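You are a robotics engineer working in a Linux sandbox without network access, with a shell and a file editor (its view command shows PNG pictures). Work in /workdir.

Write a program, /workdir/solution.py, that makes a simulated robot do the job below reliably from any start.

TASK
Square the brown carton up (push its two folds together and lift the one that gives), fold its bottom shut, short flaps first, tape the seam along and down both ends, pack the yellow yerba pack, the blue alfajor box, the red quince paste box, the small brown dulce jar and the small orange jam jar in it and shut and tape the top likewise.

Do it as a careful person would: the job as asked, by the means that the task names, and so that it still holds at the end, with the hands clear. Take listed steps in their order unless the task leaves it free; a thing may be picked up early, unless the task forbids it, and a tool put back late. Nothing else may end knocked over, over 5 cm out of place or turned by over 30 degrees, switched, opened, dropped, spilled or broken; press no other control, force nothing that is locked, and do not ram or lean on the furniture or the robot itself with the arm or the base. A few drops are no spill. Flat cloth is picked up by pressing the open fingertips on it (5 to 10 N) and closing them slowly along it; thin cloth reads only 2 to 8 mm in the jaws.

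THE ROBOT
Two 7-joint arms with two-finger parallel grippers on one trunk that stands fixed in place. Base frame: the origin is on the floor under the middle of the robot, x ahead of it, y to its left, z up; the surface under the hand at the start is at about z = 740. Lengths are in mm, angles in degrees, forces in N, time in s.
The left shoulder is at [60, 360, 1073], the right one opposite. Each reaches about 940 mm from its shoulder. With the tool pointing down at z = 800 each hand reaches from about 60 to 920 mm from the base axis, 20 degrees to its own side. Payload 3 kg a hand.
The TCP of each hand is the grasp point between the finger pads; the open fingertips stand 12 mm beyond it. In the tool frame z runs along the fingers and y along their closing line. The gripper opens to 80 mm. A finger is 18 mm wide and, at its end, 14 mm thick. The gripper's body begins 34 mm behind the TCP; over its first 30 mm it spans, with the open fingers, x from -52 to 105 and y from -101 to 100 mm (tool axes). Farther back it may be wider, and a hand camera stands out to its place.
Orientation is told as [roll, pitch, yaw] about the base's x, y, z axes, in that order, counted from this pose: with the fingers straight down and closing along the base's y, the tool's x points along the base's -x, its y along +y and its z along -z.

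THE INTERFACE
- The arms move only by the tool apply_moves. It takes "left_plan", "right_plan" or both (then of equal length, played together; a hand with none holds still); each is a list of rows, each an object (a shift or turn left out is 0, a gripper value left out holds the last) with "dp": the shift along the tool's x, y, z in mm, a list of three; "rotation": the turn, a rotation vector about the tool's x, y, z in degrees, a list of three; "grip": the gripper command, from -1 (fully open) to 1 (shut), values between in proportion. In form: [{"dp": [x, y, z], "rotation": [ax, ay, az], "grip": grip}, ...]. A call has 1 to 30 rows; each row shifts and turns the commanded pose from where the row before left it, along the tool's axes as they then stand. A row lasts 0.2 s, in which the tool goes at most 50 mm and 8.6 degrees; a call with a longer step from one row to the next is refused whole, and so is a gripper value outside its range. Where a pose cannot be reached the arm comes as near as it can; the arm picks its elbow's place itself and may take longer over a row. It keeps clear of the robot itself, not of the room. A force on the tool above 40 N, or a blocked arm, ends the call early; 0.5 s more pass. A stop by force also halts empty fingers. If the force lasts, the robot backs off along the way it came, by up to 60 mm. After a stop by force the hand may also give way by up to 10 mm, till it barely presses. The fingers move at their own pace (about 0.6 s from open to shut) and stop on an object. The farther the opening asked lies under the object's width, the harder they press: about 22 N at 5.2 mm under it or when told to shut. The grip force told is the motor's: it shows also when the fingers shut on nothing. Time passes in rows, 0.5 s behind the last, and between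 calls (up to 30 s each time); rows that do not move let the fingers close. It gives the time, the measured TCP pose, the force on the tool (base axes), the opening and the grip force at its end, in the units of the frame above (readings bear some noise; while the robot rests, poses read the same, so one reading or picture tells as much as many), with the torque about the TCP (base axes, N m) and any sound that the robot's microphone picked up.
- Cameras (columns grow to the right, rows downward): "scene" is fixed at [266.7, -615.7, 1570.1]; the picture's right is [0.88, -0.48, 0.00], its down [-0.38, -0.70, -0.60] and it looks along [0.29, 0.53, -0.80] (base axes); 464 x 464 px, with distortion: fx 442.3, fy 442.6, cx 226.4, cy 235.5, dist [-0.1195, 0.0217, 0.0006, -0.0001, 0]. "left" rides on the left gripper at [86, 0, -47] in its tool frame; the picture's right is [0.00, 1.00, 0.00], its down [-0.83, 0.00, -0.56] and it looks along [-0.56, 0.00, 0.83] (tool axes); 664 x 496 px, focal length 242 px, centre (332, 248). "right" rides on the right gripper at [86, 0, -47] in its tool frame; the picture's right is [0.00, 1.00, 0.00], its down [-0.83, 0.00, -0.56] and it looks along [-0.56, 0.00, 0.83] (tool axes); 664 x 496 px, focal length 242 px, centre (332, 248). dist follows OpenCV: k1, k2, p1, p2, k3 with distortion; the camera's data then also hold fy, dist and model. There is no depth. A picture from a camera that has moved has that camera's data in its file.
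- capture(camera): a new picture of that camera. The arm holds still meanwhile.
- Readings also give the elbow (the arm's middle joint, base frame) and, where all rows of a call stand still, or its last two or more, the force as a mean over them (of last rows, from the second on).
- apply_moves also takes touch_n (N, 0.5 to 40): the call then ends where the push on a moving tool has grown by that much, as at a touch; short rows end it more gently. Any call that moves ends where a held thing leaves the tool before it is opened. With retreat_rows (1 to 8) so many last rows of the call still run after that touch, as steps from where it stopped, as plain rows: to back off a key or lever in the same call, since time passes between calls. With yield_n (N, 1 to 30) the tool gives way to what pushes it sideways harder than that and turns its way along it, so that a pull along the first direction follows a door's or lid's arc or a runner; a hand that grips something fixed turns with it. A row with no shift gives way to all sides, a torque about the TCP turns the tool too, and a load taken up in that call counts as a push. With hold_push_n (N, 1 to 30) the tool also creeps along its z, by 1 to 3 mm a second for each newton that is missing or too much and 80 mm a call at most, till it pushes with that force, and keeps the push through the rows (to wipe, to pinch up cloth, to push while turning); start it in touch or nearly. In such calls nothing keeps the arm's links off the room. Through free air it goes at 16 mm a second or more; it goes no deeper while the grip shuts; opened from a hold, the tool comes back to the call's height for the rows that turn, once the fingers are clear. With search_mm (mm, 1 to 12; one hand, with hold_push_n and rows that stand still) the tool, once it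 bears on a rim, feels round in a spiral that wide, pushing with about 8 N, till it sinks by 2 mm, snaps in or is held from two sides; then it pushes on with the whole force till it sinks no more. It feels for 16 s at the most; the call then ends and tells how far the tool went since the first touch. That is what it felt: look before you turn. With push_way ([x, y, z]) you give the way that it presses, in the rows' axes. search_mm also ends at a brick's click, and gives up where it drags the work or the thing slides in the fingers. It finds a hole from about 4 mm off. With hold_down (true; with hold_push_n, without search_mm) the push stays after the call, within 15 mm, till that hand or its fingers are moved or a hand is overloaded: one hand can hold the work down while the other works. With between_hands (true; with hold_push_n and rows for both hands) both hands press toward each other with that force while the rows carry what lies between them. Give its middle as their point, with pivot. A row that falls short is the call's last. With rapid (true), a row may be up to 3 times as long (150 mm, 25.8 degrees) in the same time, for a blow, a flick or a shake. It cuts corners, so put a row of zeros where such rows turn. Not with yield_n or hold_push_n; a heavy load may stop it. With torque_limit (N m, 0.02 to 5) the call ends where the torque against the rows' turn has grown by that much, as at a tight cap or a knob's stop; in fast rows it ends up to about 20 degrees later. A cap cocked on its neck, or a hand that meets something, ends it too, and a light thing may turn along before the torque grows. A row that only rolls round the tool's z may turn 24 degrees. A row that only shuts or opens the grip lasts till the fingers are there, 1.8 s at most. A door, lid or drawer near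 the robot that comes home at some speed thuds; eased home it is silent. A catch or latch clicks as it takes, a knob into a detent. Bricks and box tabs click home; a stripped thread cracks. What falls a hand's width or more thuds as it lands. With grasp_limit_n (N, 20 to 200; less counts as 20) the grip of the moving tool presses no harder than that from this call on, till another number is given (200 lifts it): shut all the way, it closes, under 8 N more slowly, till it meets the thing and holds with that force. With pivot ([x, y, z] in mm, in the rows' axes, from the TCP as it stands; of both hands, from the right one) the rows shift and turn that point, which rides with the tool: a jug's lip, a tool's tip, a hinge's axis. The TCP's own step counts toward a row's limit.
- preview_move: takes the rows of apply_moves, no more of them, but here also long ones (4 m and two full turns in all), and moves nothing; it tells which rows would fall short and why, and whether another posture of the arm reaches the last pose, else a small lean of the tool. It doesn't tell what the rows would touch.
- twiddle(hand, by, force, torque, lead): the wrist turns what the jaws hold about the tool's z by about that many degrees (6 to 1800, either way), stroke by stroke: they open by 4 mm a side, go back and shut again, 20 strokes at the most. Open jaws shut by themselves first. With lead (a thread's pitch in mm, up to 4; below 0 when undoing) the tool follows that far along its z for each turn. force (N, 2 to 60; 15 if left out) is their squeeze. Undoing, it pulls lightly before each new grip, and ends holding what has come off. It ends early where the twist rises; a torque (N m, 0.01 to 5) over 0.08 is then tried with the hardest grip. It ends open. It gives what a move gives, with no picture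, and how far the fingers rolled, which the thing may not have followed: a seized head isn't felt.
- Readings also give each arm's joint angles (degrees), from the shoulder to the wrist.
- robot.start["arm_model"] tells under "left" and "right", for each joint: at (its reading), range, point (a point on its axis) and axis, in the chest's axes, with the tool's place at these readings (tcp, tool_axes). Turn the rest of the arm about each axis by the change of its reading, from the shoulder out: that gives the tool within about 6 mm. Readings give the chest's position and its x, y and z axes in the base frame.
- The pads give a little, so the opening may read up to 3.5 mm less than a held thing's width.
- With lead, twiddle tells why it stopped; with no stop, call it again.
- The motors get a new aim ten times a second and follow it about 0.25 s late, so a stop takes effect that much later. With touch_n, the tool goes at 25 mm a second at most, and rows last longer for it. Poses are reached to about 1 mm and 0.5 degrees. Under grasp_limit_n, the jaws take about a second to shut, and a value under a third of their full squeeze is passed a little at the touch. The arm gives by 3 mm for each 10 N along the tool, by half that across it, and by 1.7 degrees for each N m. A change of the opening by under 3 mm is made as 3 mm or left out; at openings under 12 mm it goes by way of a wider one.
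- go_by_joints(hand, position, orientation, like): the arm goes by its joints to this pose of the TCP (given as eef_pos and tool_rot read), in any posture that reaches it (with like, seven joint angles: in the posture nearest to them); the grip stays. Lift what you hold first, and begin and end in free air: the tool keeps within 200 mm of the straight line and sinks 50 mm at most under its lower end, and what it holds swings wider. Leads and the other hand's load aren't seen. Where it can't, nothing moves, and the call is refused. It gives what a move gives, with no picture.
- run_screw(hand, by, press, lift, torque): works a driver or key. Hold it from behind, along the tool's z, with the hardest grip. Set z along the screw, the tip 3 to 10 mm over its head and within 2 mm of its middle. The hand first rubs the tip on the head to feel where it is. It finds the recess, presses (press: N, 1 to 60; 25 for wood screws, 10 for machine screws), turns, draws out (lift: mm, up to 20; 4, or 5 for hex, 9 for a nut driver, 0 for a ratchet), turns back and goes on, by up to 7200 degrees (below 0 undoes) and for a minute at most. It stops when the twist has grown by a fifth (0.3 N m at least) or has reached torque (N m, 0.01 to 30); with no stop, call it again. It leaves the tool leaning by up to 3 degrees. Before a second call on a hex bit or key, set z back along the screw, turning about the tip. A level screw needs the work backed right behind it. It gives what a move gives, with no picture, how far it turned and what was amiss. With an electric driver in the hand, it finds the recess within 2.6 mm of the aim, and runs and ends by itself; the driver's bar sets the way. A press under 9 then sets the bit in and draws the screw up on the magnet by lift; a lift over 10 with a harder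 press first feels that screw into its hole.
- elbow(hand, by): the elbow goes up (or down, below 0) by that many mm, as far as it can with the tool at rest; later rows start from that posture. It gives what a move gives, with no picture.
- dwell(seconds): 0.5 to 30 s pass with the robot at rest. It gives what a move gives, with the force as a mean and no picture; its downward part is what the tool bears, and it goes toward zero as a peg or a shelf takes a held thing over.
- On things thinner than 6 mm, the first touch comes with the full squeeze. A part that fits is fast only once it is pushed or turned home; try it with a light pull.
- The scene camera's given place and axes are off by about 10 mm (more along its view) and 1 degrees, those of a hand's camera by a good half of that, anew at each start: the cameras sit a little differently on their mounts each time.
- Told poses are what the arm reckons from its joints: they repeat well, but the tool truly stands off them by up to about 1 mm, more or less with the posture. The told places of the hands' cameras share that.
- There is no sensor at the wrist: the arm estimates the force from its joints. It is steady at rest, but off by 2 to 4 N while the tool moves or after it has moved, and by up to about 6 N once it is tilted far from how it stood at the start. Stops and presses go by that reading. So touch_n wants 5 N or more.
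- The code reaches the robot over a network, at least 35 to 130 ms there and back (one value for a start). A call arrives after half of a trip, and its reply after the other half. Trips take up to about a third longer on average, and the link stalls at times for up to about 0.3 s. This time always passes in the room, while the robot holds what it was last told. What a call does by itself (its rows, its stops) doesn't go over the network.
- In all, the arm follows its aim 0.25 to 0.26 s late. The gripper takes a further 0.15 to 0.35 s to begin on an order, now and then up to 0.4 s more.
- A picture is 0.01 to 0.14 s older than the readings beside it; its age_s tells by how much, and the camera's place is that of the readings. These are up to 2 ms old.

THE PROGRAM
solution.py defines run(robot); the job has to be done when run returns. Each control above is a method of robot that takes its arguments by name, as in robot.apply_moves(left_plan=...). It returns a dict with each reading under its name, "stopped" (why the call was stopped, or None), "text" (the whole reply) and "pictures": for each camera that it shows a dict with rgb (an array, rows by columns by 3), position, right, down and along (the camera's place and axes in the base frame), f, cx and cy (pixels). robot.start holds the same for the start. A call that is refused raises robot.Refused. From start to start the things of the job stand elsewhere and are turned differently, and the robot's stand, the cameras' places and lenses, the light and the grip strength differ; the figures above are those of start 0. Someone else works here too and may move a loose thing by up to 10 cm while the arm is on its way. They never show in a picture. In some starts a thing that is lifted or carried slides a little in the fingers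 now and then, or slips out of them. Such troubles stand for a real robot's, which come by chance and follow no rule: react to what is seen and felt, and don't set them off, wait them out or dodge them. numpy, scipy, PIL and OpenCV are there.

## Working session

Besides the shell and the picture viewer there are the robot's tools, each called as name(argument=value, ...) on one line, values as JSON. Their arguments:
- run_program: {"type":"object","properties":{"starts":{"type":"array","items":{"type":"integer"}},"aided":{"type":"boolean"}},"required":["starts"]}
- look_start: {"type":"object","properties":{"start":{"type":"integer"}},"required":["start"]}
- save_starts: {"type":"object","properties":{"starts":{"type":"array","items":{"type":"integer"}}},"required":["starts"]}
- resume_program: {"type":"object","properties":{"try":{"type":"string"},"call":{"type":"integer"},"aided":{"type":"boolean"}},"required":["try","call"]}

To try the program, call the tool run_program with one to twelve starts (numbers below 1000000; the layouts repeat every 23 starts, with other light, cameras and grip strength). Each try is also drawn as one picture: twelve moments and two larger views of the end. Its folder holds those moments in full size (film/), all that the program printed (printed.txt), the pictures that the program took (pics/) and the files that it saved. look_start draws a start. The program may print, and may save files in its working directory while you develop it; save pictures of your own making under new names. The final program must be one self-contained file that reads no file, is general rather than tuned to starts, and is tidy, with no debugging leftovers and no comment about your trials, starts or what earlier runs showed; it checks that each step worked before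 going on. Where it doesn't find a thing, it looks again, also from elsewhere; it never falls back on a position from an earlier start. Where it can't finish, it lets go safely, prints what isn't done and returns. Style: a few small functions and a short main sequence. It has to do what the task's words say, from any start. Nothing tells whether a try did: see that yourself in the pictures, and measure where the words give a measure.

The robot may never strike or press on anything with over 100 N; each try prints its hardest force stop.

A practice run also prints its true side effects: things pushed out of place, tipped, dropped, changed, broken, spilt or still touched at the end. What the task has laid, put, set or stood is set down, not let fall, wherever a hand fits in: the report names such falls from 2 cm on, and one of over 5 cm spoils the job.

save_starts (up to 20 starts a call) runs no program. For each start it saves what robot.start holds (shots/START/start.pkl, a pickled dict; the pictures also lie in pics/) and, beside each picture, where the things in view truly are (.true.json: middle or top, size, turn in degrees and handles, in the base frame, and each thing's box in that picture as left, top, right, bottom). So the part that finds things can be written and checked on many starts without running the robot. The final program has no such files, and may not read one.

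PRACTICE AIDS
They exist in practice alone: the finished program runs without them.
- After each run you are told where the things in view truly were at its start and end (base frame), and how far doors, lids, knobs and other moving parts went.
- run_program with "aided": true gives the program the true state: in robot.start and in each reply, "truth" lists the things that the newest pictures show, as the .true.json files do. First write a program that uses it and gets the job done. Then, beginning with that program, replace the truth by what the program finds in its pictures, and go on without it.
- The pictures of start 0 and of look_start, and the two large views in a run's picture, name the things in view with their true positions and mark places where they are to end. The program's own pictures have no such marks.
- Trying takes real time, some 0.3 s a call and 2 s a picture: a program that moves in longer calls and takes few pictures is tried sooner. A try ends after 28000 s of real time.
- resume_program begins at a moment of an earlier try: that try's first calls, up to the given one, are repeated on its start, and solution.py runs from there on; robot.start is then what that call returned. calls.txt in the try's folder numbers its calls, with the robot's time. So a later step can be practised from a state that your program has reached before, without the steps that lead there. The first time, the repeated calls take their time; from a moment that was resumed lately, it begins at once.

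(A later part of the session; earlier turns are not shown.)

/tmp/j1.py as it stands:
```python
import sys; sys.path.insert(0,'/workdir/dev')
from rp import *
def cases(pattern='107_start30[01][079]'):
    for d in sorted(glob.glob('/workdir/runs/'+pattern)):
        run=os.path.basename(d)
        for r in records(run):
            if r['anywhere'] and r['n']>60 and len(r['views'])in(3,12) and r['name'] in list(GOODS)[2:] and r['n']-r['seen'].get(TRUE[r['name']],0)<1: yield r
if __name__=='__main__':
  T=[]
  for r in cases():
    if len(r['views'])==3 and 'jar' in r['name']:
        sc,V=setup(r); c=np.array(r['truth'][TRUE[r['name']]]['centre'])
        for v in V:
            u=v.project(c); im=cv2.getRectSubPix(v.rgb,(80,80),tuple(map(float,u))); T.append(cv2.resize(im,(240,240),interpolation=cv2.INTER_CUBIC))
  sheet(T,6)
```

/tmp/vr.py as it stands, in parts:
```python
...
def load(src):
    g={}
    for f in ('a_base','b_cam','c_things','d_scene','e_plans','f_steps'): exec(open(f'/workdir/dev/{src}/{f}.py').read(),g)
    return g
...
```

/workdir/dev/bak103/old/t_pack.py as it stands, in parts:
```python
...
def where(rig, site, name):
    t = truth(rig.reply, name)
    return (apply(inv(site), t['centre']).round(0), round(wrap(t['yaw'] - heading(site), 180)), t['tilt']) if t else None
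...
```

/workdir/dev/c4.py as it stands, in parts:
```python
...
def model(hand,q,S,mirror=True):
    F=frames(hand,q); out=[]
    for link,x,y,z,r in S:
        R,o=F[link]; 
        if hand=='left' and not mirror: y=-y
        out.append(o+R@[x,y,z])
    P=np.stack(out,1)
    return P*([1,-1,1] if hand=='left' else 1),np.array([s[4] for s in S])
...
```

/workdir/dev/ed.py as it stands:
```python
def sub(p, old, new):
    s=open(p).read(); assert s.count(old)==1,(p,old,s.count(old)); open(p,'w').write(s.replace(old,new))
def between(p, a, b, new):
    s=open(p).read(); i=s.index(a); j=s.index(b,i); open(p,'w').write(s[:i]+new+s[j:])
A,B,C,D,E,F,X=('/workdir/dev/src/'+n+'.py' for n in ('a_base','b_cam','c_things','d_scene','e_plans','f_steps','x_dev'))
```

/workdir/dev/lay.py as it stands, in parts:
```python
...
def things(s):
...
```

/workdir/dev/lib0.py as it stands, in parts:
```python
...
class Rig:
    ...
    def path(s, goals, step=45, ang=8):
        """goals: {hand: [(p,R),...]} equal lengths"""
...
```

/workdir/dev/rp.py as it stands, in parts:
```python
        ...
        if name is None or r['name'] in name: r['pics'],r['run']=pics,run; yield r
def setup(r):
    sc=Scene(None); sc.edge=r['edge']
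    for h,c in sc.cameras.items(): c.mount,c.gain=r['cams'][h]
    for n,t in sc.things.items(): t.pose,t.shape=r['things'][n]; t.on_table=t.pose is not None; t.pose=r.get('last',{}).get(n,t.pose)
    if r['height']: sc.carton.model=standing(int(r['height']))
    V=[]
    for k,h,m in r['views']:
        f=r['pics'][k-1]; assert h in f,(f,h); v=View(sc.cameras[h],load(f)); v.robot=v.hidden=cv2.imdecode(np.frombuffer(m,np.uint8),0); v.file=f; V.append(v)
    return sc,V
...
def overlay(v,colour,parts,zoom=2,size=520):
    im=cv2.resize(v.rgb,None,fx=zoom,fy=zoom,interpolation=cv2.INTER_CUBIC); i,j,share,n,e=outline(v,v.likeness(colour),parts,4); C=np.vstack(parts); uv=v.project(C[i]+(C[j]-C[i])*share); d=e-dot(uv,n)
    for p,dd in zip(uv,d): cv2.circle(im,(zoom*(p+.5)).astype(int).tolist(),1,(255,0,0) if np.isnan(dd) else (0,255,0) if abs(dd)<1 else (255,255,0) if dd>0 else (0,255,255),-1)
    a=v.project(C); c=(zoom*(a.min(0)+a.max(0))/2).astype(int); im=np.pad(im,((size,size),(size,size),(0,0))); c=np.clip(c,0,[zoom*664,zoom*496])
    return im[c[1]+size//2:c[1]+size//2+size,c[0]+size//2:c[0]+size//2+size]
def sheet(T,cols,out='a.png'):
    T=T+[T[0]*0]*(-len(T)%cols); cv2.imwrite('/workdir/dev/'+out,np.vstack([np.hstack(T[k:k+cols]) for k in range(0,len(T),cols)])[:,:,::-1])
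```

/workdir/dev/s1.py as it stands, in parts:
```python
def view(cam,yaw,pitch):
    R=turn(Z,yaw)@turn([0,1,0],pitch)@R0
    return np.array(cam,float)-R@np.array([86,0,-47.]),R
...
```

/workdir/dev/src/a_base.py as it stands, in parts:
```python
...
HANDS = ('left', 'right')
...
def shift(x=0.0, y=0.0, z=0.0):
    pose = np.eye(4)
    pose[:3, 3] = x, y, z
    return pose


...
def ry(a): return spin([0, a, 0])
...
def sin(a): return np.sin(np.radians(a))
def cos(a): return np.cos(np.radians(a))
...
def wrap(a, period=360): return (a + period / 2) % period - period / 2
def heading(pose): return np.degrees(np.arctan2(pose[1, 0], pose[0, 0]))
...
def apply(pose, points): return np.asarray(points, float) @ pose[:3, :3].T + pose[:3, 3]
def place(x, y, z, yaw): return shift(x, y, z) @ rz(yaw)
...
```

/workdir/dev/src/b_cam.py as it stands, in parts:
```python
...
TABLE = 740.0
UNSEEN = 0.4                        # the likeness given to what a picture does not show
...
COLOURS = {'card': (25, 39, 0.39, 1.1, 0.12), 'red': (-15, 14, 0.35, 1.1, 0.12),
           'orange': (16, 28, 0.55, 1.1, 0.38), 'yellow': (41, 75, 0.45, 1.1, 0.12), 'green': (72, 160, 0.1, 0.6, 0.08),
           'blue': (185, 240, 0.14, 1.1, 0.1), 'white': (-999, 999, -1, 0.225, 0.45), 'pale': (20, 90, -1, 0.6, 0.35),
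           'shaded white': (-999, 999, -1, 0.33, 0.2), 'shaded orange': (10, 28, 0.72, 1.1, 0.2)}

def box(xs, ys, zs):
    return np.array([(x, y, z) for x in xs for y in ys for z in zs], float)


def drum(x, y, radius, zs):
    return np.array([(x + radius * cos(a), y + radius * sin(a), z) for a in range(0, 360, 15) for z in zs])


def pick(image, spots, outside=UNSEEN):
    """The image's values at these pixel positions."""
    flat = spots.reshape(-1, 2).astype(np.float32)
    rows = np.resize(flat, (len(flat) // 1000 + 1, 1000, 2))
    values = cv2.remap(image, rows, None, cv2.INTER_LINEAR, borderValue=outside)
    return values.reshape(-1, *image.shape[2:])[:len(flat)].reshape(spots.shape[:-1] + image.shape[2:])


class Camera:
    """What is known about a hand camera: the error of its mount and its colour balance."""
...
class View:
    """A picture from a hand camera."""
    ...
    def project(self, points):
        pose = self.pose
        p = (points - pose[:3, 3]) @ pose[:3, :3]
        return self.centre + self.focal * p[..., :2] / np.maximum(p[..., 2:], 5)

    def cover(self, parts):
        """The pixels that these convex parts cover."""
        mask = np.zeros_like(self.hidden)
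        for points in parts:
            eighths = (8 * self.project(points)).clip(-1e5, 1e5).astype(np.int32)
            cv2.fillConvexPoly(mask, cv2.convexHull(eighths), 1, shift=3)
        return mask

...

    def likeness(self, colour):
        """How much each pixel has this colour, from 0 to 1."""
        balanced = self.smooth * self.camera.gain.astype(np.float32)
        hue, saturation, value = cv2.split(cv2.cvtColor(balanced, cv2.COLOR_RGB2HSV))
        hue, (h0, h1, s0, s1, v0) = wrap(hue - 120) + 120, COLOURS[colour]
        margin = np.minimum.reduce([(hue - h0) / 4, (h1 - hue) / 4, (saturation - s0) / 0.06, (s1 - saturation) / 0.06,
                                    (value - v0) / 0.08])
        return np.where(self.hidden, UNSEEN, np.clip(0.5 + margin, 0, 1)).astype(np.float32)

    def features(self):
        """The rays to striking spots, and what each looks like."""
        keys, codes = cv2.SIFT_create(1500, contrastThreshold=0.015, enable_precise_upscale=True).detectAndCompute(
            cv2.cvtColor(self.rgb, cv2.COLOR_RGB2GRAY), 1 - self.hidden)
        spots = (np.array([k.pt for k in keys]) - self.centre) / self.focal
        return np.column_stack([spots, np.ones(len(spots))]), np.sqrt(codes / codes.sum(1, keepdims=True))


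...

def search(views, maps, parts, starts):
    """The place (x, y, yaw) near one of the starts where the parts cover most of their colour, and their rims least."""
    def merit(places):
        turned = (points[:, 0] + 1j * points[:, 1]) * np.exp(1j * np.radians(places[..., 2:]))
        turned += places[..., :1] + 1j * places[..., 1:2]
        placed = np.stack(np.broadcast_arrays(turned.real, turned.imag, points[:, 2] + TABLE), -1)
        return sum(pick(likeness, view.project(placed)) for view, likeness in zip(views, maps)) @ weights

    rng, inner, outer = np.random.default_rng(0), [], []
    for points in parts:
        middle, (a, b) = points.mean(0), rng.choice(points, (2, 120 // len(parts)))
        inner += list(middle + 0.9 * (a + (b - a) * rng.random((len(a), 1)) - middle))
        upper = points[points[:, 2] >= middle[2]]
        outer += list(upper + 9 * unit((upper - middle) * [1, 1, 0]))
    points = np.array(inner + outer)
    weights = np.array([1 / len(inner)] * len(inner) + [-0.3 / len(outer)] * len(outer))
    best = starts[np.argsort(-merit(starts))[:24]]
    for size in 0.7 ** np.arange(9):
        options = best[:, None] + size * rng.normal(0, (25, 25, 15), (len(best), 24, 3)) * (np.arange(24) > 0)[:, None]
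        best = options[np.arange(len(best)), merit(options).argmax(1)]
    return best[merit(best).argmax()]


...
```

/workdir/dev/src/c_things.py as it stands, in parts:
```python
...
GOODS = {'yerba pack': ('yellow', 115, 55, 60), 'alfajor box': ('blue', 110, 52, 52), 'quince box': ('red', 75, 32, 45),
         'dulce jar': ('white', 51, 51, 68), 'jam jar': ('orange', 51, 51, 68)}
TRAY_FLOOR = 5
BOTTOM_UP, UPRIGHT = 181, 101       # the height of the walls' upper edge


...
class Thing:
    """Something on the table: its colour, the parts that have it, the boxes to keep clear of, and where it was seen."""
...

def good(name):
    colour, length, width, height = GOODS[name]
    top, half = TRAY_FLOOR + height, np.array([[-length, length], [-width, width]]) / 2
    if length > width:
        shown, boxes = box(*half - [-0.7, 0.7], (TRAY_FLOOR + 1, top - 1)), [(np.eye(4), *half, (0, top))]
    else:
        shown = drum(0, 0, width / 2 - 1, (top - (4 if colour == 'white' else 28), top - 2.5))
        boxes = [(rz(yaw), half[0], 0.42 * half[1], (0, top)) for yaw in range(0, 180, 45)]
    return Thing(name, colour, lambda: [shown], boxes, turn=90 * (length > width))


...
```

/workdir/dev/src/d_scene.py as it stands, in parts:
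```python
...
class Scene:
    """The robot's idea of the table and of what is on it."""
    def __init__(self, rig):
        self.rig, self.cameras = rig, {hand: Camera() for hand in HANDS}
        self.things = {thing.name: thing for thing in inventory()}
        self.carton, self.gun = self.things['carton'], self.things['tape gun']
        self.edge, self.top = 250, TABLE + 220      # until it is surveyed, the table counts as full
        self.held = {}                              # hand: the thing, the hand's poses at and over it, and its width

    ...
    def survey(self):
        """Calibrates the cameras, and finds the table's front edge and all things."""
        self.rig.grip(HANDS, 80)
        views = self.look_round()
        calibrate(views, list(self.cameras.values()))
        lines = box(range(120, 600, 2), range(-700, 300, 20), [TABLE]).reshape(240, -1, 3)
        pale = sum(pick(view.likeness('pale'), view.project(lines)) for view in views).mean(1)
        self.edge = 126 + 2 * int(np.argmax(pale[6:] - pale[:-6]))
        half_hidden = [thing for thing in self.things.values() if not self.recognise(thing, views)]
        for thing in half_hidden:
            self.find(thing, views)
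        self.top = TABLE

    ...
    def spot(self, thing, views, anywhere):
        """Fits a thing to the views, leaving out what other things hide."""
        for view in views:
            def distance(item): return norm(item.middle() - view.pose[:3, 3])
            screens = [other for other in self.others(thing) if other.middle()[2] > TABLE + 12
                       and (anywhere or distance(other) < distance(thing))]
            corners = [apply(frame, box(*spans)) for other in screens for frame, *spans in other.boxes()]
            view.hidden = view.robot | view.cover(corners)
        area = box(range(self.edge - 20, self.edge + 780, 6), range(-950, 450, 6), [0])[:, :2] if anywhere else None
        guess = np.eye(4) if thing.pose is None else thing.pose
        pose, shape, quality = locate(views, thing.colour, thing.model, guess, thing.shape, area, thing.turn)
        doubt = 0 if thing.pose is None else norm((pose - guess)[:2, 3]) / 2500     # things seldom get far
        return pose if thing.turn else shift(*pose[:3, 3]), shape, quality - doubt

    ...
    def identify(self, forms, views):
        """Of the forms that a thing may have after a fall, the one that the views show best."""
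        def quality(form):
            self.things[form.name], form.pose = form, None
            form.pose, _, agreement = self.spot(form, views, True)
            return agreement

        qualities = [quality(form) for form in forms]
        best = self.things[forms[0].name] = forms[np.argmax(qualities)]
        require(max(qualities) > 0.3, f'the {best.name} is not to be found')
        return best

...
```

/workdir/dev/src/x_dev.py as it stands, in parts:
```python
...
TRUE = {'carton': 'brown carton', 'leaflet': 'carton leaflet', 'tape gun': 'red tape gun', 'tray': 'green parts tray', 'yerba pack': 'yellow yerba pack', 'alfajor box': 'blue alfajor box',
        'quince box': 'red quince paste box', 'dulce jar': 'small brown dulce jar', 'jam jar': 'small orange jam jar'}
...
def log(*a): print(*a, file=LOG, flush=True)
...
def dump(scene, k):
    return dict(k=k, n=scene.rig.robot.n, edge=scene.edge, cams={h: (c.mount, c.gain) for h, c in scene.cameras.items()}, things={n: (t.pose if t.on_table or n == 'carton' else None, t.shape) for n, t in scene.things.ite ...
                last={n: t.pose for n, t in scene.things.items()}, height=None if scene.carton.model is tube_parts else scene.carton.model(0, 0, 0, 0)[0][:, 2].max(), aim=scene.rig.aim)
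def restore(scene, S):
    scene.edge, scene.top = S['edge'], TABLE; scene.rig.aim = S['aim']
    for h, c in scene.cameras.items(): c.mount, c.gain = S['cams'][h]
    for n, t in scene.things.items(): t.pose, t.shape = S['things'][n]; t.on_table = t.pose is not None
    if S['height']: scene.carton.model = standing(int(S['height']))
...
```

View /workdir/dev/a.png

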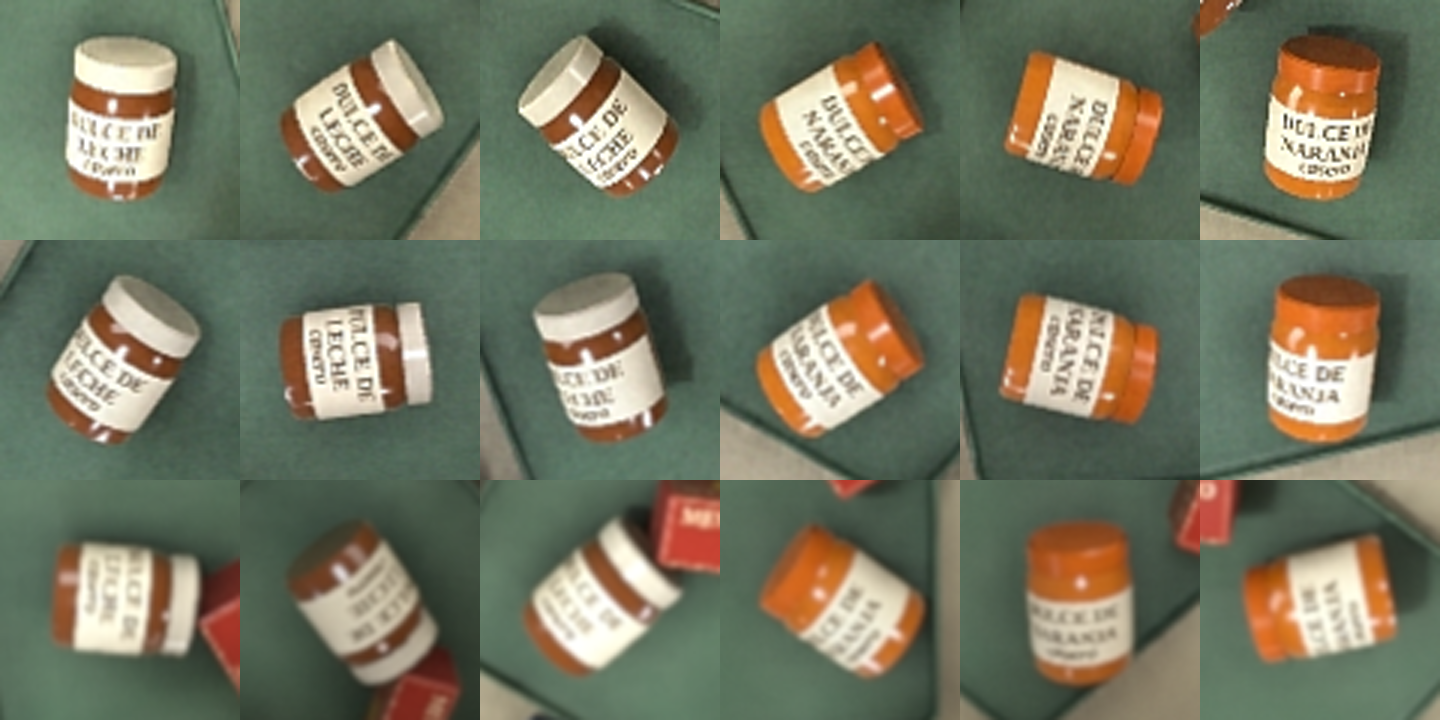

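```bash
cd /workdir/dev; cat > /tmp/e4.py <<'E'
import sys; sys.path.insert(0,'/workdir/dev')
from ed import *
sub(B,'''        """How much each pixel has this colour, from 0 to 1."""
''','''        """How much each pixel has this colour, from 0 to 1."""
        if ' or ' in colour:
            return np.max([self.likeness(either) for either in colour.split(' or ')], 0)
''')
sub(C,'''def good(name):
    colour, length, width, height = GOODS[name]
''','''def good(name, toppled=False):
    """A good as it stands, or on its side; a jar then lies along x."""
    colour, length, width, height = GOODS[name]
    if toppled and length == width:
        parts = [apply(LYING, drum(0, 0, width / 2 - 1, (TRAY_FLOOR + 1, TRAY_FLOOR + height - 1)))]
        return Thing(name, 'shaded orange or white', lambda: parts)
    if toppled:
        width, height = height, width
''')
sub(C,'''TRAY_FLOOR = 5
''','''TRAY_FLOOR = 5
LYING = shift(0, 0, TRAY_FLOOR + 25) @ ry(90) @ shift(0, 0, -TRAY_FLOOR - 34)       # lays a jar down, its lid towards x
''')
E
python3 /tmp/e4.py; cat > /tmp/j2.py <<'E'
import sys; sys.path.insert(0,'/tmp')
from j1 import *
def lid(views,pose,x=28.5):
    out=[]
    for side in (1,-1):
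        band=apply(pose,[(side*x,25*sin(a),30+25*cos(a)) for a in range(-40,41,8)])
        rgb=np.vstack([pick(v.smooth,v.project(band))*v.camera.gain for v in views])+0.01
        out.append(np.median(np.log(rgb[:,::2]/rgb[:,1:2]),0))
    return out[0]-out[1]
if __name__=='__main__':
  T=[]
  for r in cases():
    sc,V=setup(r); t=r['truth'][TRUE[r['name']]]; o=[]
    for top in (False,True):
        f=good(r['name'],top); sc.things[f.name]=f; p,_,q=sc.spot(f,V,True)
        o.append(f"q{q:.2f} d{np.round(p[:2,3]-t['centre'][:2])} yaw{heading(p):.0f}")
    print(r['run'][-4:],r['name'],len(V),t['tilt'],*o,np.round(lid(V,p)*100) if 'jar' in r['name'] else '',sep=' | ')
    if len(V)==3 and 'jar' in r['name']: T.append(overlay(V[0],f.colour,[apply(p,x) for x in f.model()],4,300))
  sheet(T,6)
E
OMP_NUM_THREADS=1 python3 /tmp/j2.py
```

```text
3007 | quince box | 12 | 19 | q0.54 d[2. 2.] yaw-21 | q0.48 d[0. 5.] yaw-23 | 
3007 | quince box | 3 | 19 | q0.53 d[0. 1.] yaw-17 | q0.42 d[3. 4.] yaw-28 | 
3007 | dulce jar | 12 | 90 | q0.21 d[  7. -29.] yaw0 | q0.38 d[  288. -1071.] yaw15 | [0. 0.]
3007 | dulce jar | 3 | 90 | q0.15 d[ 26. -56.] yaw0 | q0.18 d[ 60. -59.] yaw-92 | [2. 0.]
3007 | jam jar | 12 | 90 | q0.00 d[-98.  27.] yaw0 | q0.30 d[  195. -1065.] yaw88 | [0. 0.]
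3007 | jam jar | 3 | 90 | q0.21 d[-21.  26.] yaw0 | q0.30 d[-101.  -77.] yaw19 | [-2. -2.]
3010 | quince box | 12 | 0 | q0.75 d[0. 0.] yaw-120 | q0.36 d[-4.  4.] yaw-122 | 
3010 | quince box | 3 | 0 | q0.72 d[-2.  1.] yaw-119 | q0.49 d[-3.  3.] yaw-120 | 
3010 | dulce jar | 12 | 90 | q0.33 d[-8. -5.] yaw0 | q0.16 d[ 47. -73.] yaw-38 | [-0.  0.]
3010 | dulce jar | 3 | 90 | q0.15 d[ 35. -35.] yaw0 | q0.17 d[ 55. -49.] yaw55 | [ 2. -1.]
3010 | jam jar | 12 | 90 | q0.32 d[-29.  20.] yaw0 | q0.16 d[   26. -1023.] yaw-66 | [0. 0.]
3010 | jam jar | 3 | 90 | q0.26 d[-23.  18.] yaw0 | q0.10 d[-141.  124.] yaw-21 | [-26.   0.]
3019 | quince box | 12 | 0 | q0.62 d[1. 2.] yaw33 | q0.33 d[3. 2.] yaw21 | 
3019 | quince box | 3 | 0 | q0.67 d[2. 2.] yaw32 | q0.30 d[ 4. -1.] yaw22 | 
3019 | dulce jar | 12 | 90 | q0.44 d[-4. -3.] yaw0 | q0.24 d[  99. -918.] yaw7 | [-1. -8.]
3019 | dulce jar | 3 | 90 | q0.15 d[592.  76.] yaw0 | q0.34 d[658.  67.] yaw-76 | [ 8. -1.]
3019 | jam jar | 12 | 90 | q0.36 d[-23. -22.] yaw0 | q0.31 d[ -19. -995.] yaw7 | [-3.  0.]
3019 | jam jar | 3 | 90 | q0.26 d[-13. -16.] yaw0 | q0.32 d[-164.   -6.] yaw-85 | [-1. -0.]
```

View /workdir/dev/a.png

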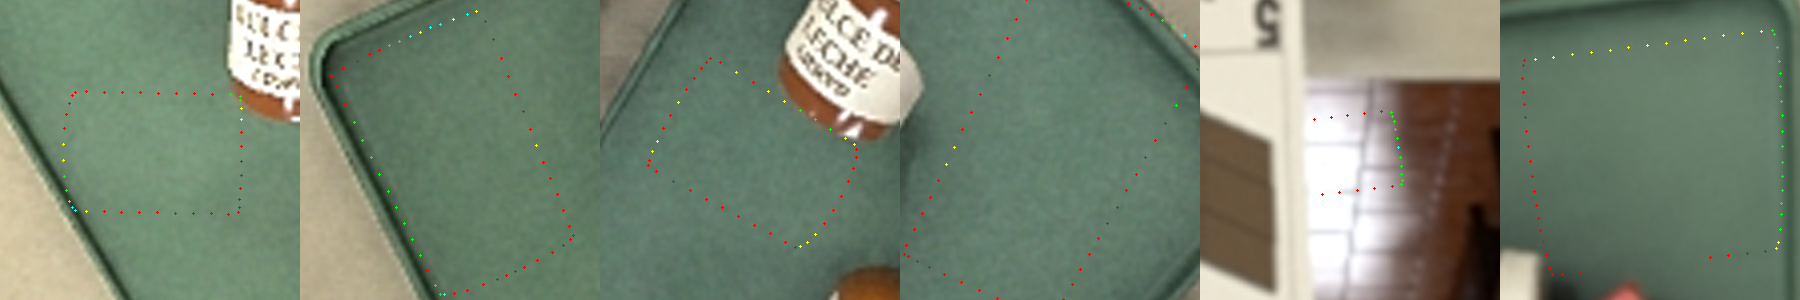

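```bash
cd /workdir/dev; cat > /tmp/j3.py <<'E'
import sys; sys.path.insert(0,'/tmp')
from j1 import *
T=[]
def hsv(V,P):
    rgb=np.vstack([pick(v.smooth,v.project(P),0)*v.camera.gain for v in V]).astype(np.float32); rgb=rgb[rgb.max(1)>0]
    h=cv2.cvtColor(rgb[None],cv2.COLOR_RGB2HSV)[0]; p=np.percentile(h,(15,50,85),0)
    return 'h%3.0f/%3.0f/%3.0f s%.2f/%.2f/%.2f v%.2f'%(*p[:,0],*p[:,1],p[1,2])
for r in cases():
    if len(r['views'])==3 and 'jar' in r['name']:
        sc,V=setup(r); t=r['truth'][TRUE[r['name']]]; c=np.array(t['centre'])
        print(r['run'][-4:],r['name'],'tray',hsv(V,apply(sc.things['tray'].pose,box(range(-80,81,20),range(-130,131,20),[5]))),'| top',hsv(V,c+drum(0,0,6,[25])))
        for v in V[:2]:
            u=tuple(map(float,v.project(c))); L=np.dstack([v.likeness('shaded orange'),v.likeness('white'),v.likeness('green')])
            T+=[cv2.resize(cv2.getRectSubPix(im,(130,130),u),(200,200)) for im in (v.rgb,(255*L).astype(np.uint8))]
sheet(T,8)
E
OMP_NUM_THREADS=1 python3 /tmp/j3.py
```

```text
3007 dulce jar tray h 38/108/113 s0.20/0.21/0.26 v0.48 | top h 36/ 39/ 42 s0.10/0.16/0.22 v0.90
3007 jam jar tray h 41/108/113 s0.19/0.21/0.24 v0.44 | top h 37/ 41/ 44 s0.15/0.19/0.24 v0.86
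3010 dulce jar tray h 39/111/116 s0.19/0.21/0.23 v0.46 | top h 38/ 41/ 43 s0.16/0.19/0.23 v0.88
3010 jam jar tray h 41/109/114 s0.18/0.20/0.22 v0.46 | top h 36/ 39/ 42 s0.15/0.19/0.24 v0.90
3019 dulce jar tray h 24/108/114 s0.20/0.22/0.60 v0.45 | top h 38/ 39/ 42 s0.12/0.19/0.23 v0.89
3019 jam jar tray h 30/109/112 s0.18/0.20/0.42 v0.46 | top h 37/ 41/ 43 s0.15/0.17/0.23 v0.89
```

View /workdir/dev/a.png

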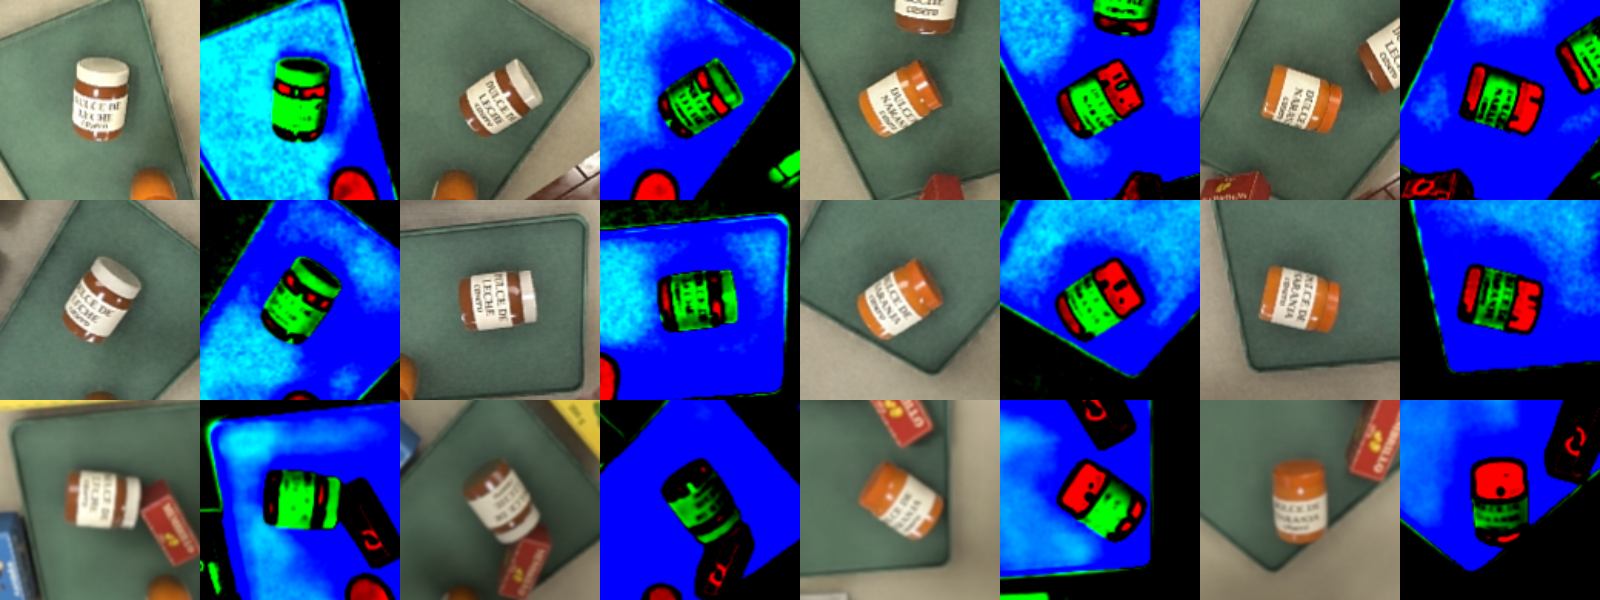

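```bash
cd /workdir/dev; cat > /tmp/j4.py <<'E'
import sys; sys.path.insert(0,'/workdir/dev')
from rp import *
T=[]
for d in sorted(glob.glob('/workdir/runs/10[23]_*'))[::2]:
    P=sorted(glob.glob(d+'/pics/*t.png'),key=lambda f:int(os.path.basename(f).split('_')[0]))[2:14]
    V=[View(Camera(),load(f)) for f in P]; G=box(range(1300,0,-8),range(700,-1200,-8),[TABLE]).reshape(163,-1,3)
    S=np.array([pick(v.smooth,v.project(G),(-9,-9,-9)) for v in V]); S[S<0]=np.nan
    import warnings; warnings.simplefilter('ignore'); im=(255*np.nan_to_num(np.nanmedian(S,0))).astype(np.uint8)
    im=cv2.resize(im,None,fx=2,fy=2)
    for y in (450,0,-950): cv2.line(im,((700-y)//4,0),((700-y)//4,400),(0,255,255),1)
    T.append(im)
sheet(T,4)
E
OMP_NUM_THREADS=1 python3 /tmp/j4.py
```

```text
(no output)
```

View /workdir/dev/a.png

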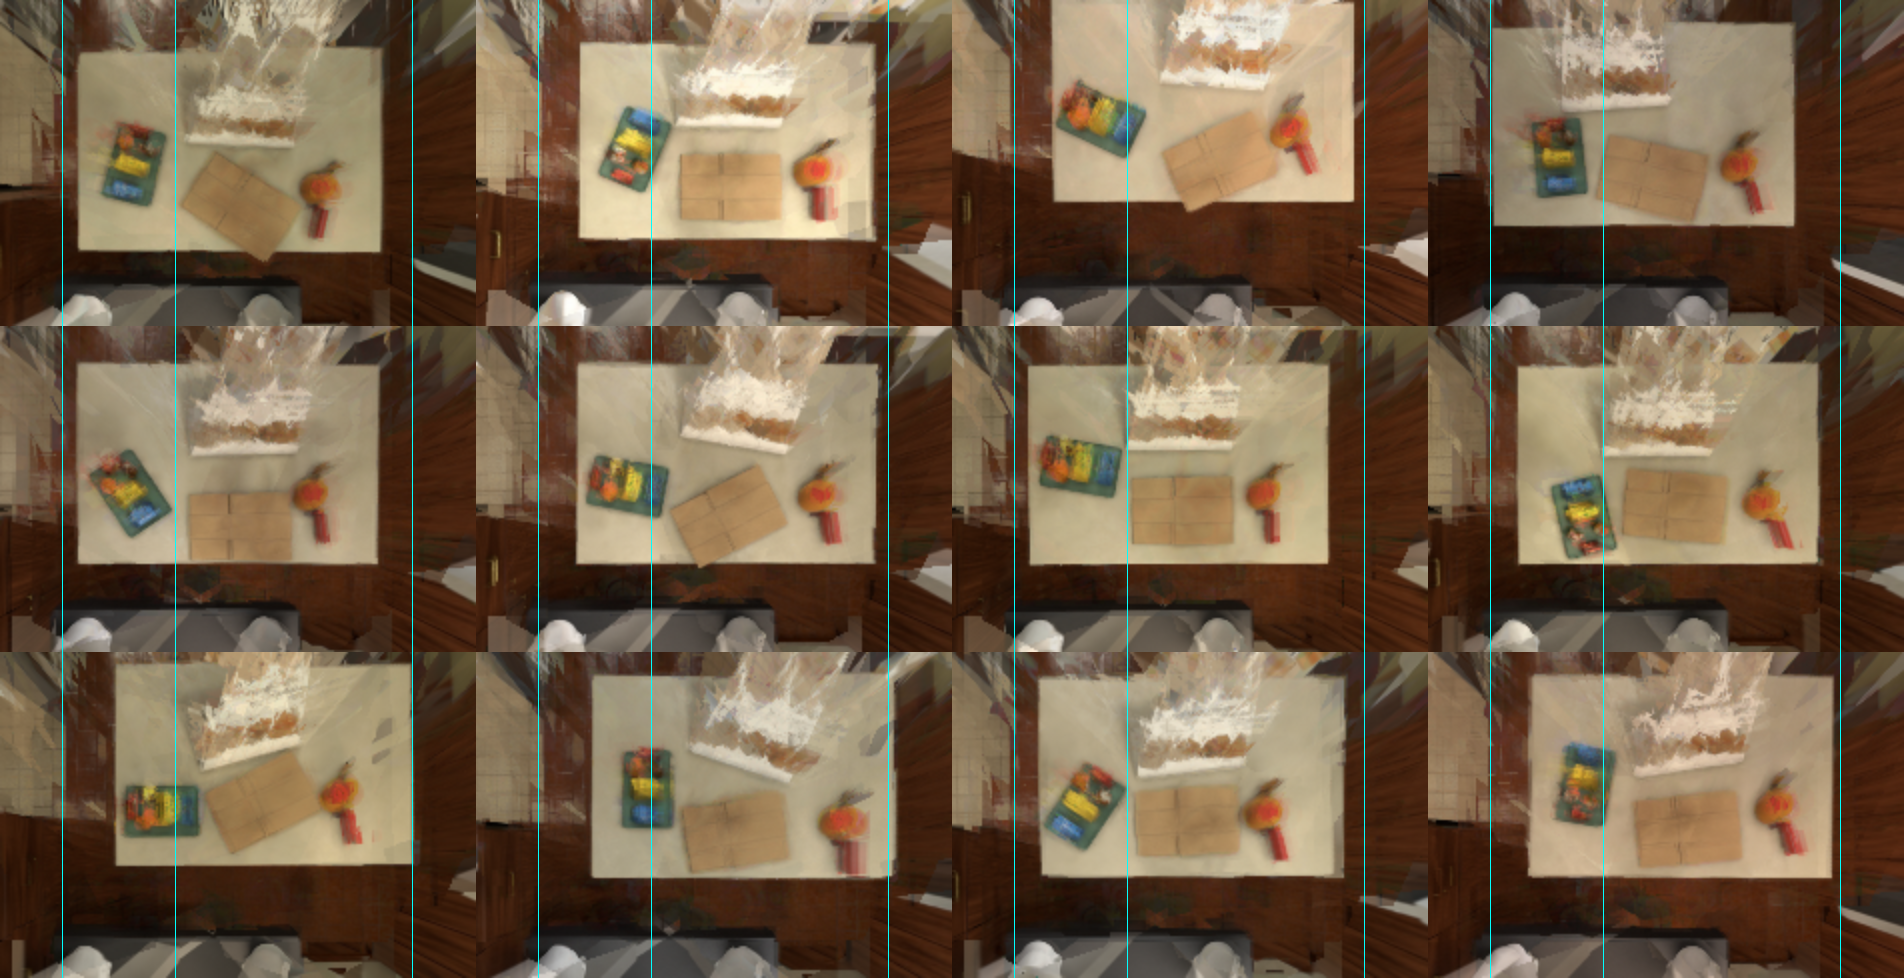

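```bash
cd /workdir/dev; cat > /tmp/e5.py <<'E'
import sys; sys.path.insert(0,'/workdir/dev')
from ed import *
between(B,"    def likeness(self, colour):","    def features(self):",'''    def likeness(self, colour):
        """How much each pixel has this colour (or one of several), from 0 to 1. Nothing but the tray is green."""
        def margin(name):
            h0, h1, s0, s1, v0 = COLOURS[name]
            return np.minimum.reduce([(hue - h0) / 4, (h1 - hue) / 4, (saturation - s0) / 0.06,
                                      (s1 - saturation) / 0.06, (value - v0) / 0.08])

        balanced = self.smooth * self.camera.gain.astype(np.float32)
        hue, saturation, value = cv2.split(cv2.cvtColor(balanced, cv2.COLOR_RGB2HSV))
        hue = wrap(hue - 120) + 120
        best = np.max([margin(name) for name in colour.split(' or ')], 0)
        best = best if colour == 'green' else np.minimum(best, -margin('green'))
        return np.where(self.hidden, UNSEEN, np.clip(0.5 + best, 0, 1)).astype(np.float32)

''')
sub(B,"""'shaded orange': (10, 28, 0.72, 1.1, 0.2)}""","""'shaded orange': (10, 28, 0.72, 1.1, 0.2),
           'amber': (5, 33, 0.38, 1.1, 0.15)}""")
sub(C,"'shaded orange or white'","'amber or white'")
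sub(B,'''def search(views''','''def table_edge(views, frame):
    """How far along the frame's x the table begins."""
    lines = apply(frame, box(range(0, 480, 2), range(-500, 500, 20), [0])).reshape(240, -1, 3)
    pale = sum(pick(view.likeness('pale'), view.project(lines)) for view in views).mean(1)
    return 6 + 2 * int(np.argmax(pale[6:] - pale[:-6]))


def search(views''')
between(D,"        lines = box(range(120, 600, 2)","        half_hidden","""        self.edge = 120 + table_edge(views, place(120, -200, TABLE, 0))
        left = 600 - table_edge(views, place(650, 600, TABLE, -90))
        self.table = box(range(self.edge, self.edge + 801, 8), range(left - 1200, left + 1, 8), [TABLE])
""")
sub(D,"the table's front edge and all things","the table's edges and all things")
sub(D,"""        area = box(range(self.edge - 20, self.edge + 780, 6), range(-950, 450, 6), [0])[:, :2] if anywhere else None
        guess = np.eye(4) if thing.pose is None else thing.pose
""","""        area, guess = self.table[:, :2] if anywhere else None, np.eye(4) if thing.pose is None else thing.pose
""")
sub(D,"""        self.held = {}    ""","""        self.table = None                           # points all over its top
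        self.held = {}    """)
sub(D,"""        qualities = [quality(form) for form in forms]
""","""        for view in views:                          # the floor has the colours of the jars and the gun
            view.robot = view.robot | (1 - view.cover([self.table]))
        qualities = [quality(form) for form in forms]
""")
sub(D,"range(self.edge, self.edge + 801, 8), range(left - 1200, left + 1, 8)","range(self.edge, self.edge + 800, 6), range(left - 1200, left, 6)")
sub(X,"edge=scene.edge,","edge=scene.edge, left=None if scene.table is None else int(scene.table[:, 1].max()) + 6,")
sub(X,"    scene.edge, scene.top = S['edge'], TABLE; scene.rig.aim = S['aim']\n","    scene.edge, scene.top = S['edge'], TABLE; scene.rig.aim = S['aim']; left = S.get('left', 400)\n    scene.table = box(range(scene.edge, scene.edge + 800, 6), range(left - 1200, left, 6), [TABLE])\n")
sub('/workdir/dev/rp.py',"    sc=Scene(None); sc.edge=r['edge']\n","""    sc=Scene(None); sc.edge=r['edge']; left=r.get('left') or left_of(r)
    sc.table=box(range(sc.edge, sc.edge + 800, 6), range(left - 1200, left, 6), [TABLE])
""")
sub('/workdir/dev/rp.py',"def setup(r):","""_L={}
def left_of(r):
    if r['run'] not in _L:
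        P=sorted(glob.glob(os.path.dirname(r['pics'][0])+'/*t.png'),key=lambda f:int(os.path.basename(f).split('_')[0]))[2:14]; C={h:Camera() for h in HANDS}
        for h,c in C.items(): c.mount,c.gain=r['cams'][h]
        _L[r['run']]=600-table_edge([View(C[os.path.basename(f).split('_')[1][:-4]],load(f)) for f in P],place(650,600,TABLE,-90))
    return _L[r['run']]
def setup(r):""")
E
python3 /tmp/e5.py; sed -i "s/sc,V=setup(r); t=r\['truth'\]\[TRUE\[r\['name'\]\]\]; o=\[\]/sc,V=setup(r); t=r['truth'][TRUE[r['name']]]; o=[]\n    for v in V: v.robot=v.robot|(1-v.cover([sc.table]))/" /tmp/j2.py; OMP_NUM_THREADS=1 python3 /tmp/j2.py
```

```text
3007 | quince box | 12 | 19 | q0.59 d[2. 3.] yaw-24 | q0.47 d[1. 4.] yaw-24 | 
3007 | quince box | 3 | 19 | q0.52 d[0. 1.] yaw-18 | q0.42 d[1. 5.] yaw-27 | 
3007 | dulce jar | 12 | 90 | q0.34 d[ 5. -2.] yaw0 | q0.19 d[ 143. -398.] yaw-4 | [-5.  8.]
3007 | dulce jar | 3 | 90 | q0.31 d[-9.  0.] yaw0 | q0.09 d[ 150. -325.] yaw27 | [-18.  27.]
3007 | jam jar | 12 | 90 | q0.00 d[-99.  25.] yaw0 | q0.94 d[-0.  0.] yaw-59 | [-14. -15.]
3007 | jam jar | 3 | 90 | q0.24 d[-21.  26.] yaw0 | q0.92 d[0. 1.] yaw-59 | [-14. -11.]
3010 | quince box | 12 | 0 | q0.69 d[0. 0.] yaw60 | q0.41 d[ 7. -4.] yaw-122 | 
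3010 | quince box | 3 | 0 | q0.62 d[-2.  1.] yaw63 | q0.37 d[-18.  12.] yaw-73 | 
3010 | dulce jar | 12 | 90 | q0.30 d[-7. -4.] yaw0 | q0.10 d[  89. -378.] yaw3 | [-6. 10.]
3010 | dulce jar | 3 | 90 | q0.28 d[-11.  -1.] yaw0 | q0.74 d[1. 1.] yaw-32 | [ 44. -34.]
3010 | jam jar | 12 | 90 | q0.29 d[-29.  20.] yaw0 | q0.92 d[2. 1.] yaw-54 | [-18.  10.]
3010 | jam jar | 3 | 90 | q0.26 d[-23.  18.] yaw0 | q0.94 d[1. 0.] yaw-54 | [-16.  -1.]
3019 | quince box | 12 | 0 | q0.62 d[1. 2.] yaw33 | q0.35 d[3. 3.] yaw22 | 
3019 | quince box | 3 | 0 | q0.67 d[2. 2.] yaw32 | q0.32 d[ 4. -0.] yaw24 | 
3019 | dulce jar | 12 | 90 | q0.41 d[-4. -4.] yaw0 | q0.86 d[1. 2.] yaw84 | [-41.  17.]
3019 | dulce jar | 3 | 90 | q0.37 d[-10.   8.] yaw0 | q0.62 d[ 3. 13.] yaw-94 | [-53.  11.]
3019 | jam jar | 12 | 90 | q0.35 d[-23. -22.] yaw0 | q0.83 d[2. 1.] yaw53 | [-29.  45.]
3019 | jam jar | 3 | 90 | q0.29 d[-22. -17.] yaw0 | q0.83 d[2. 1.] yaw54 | [-22.  44.]
```

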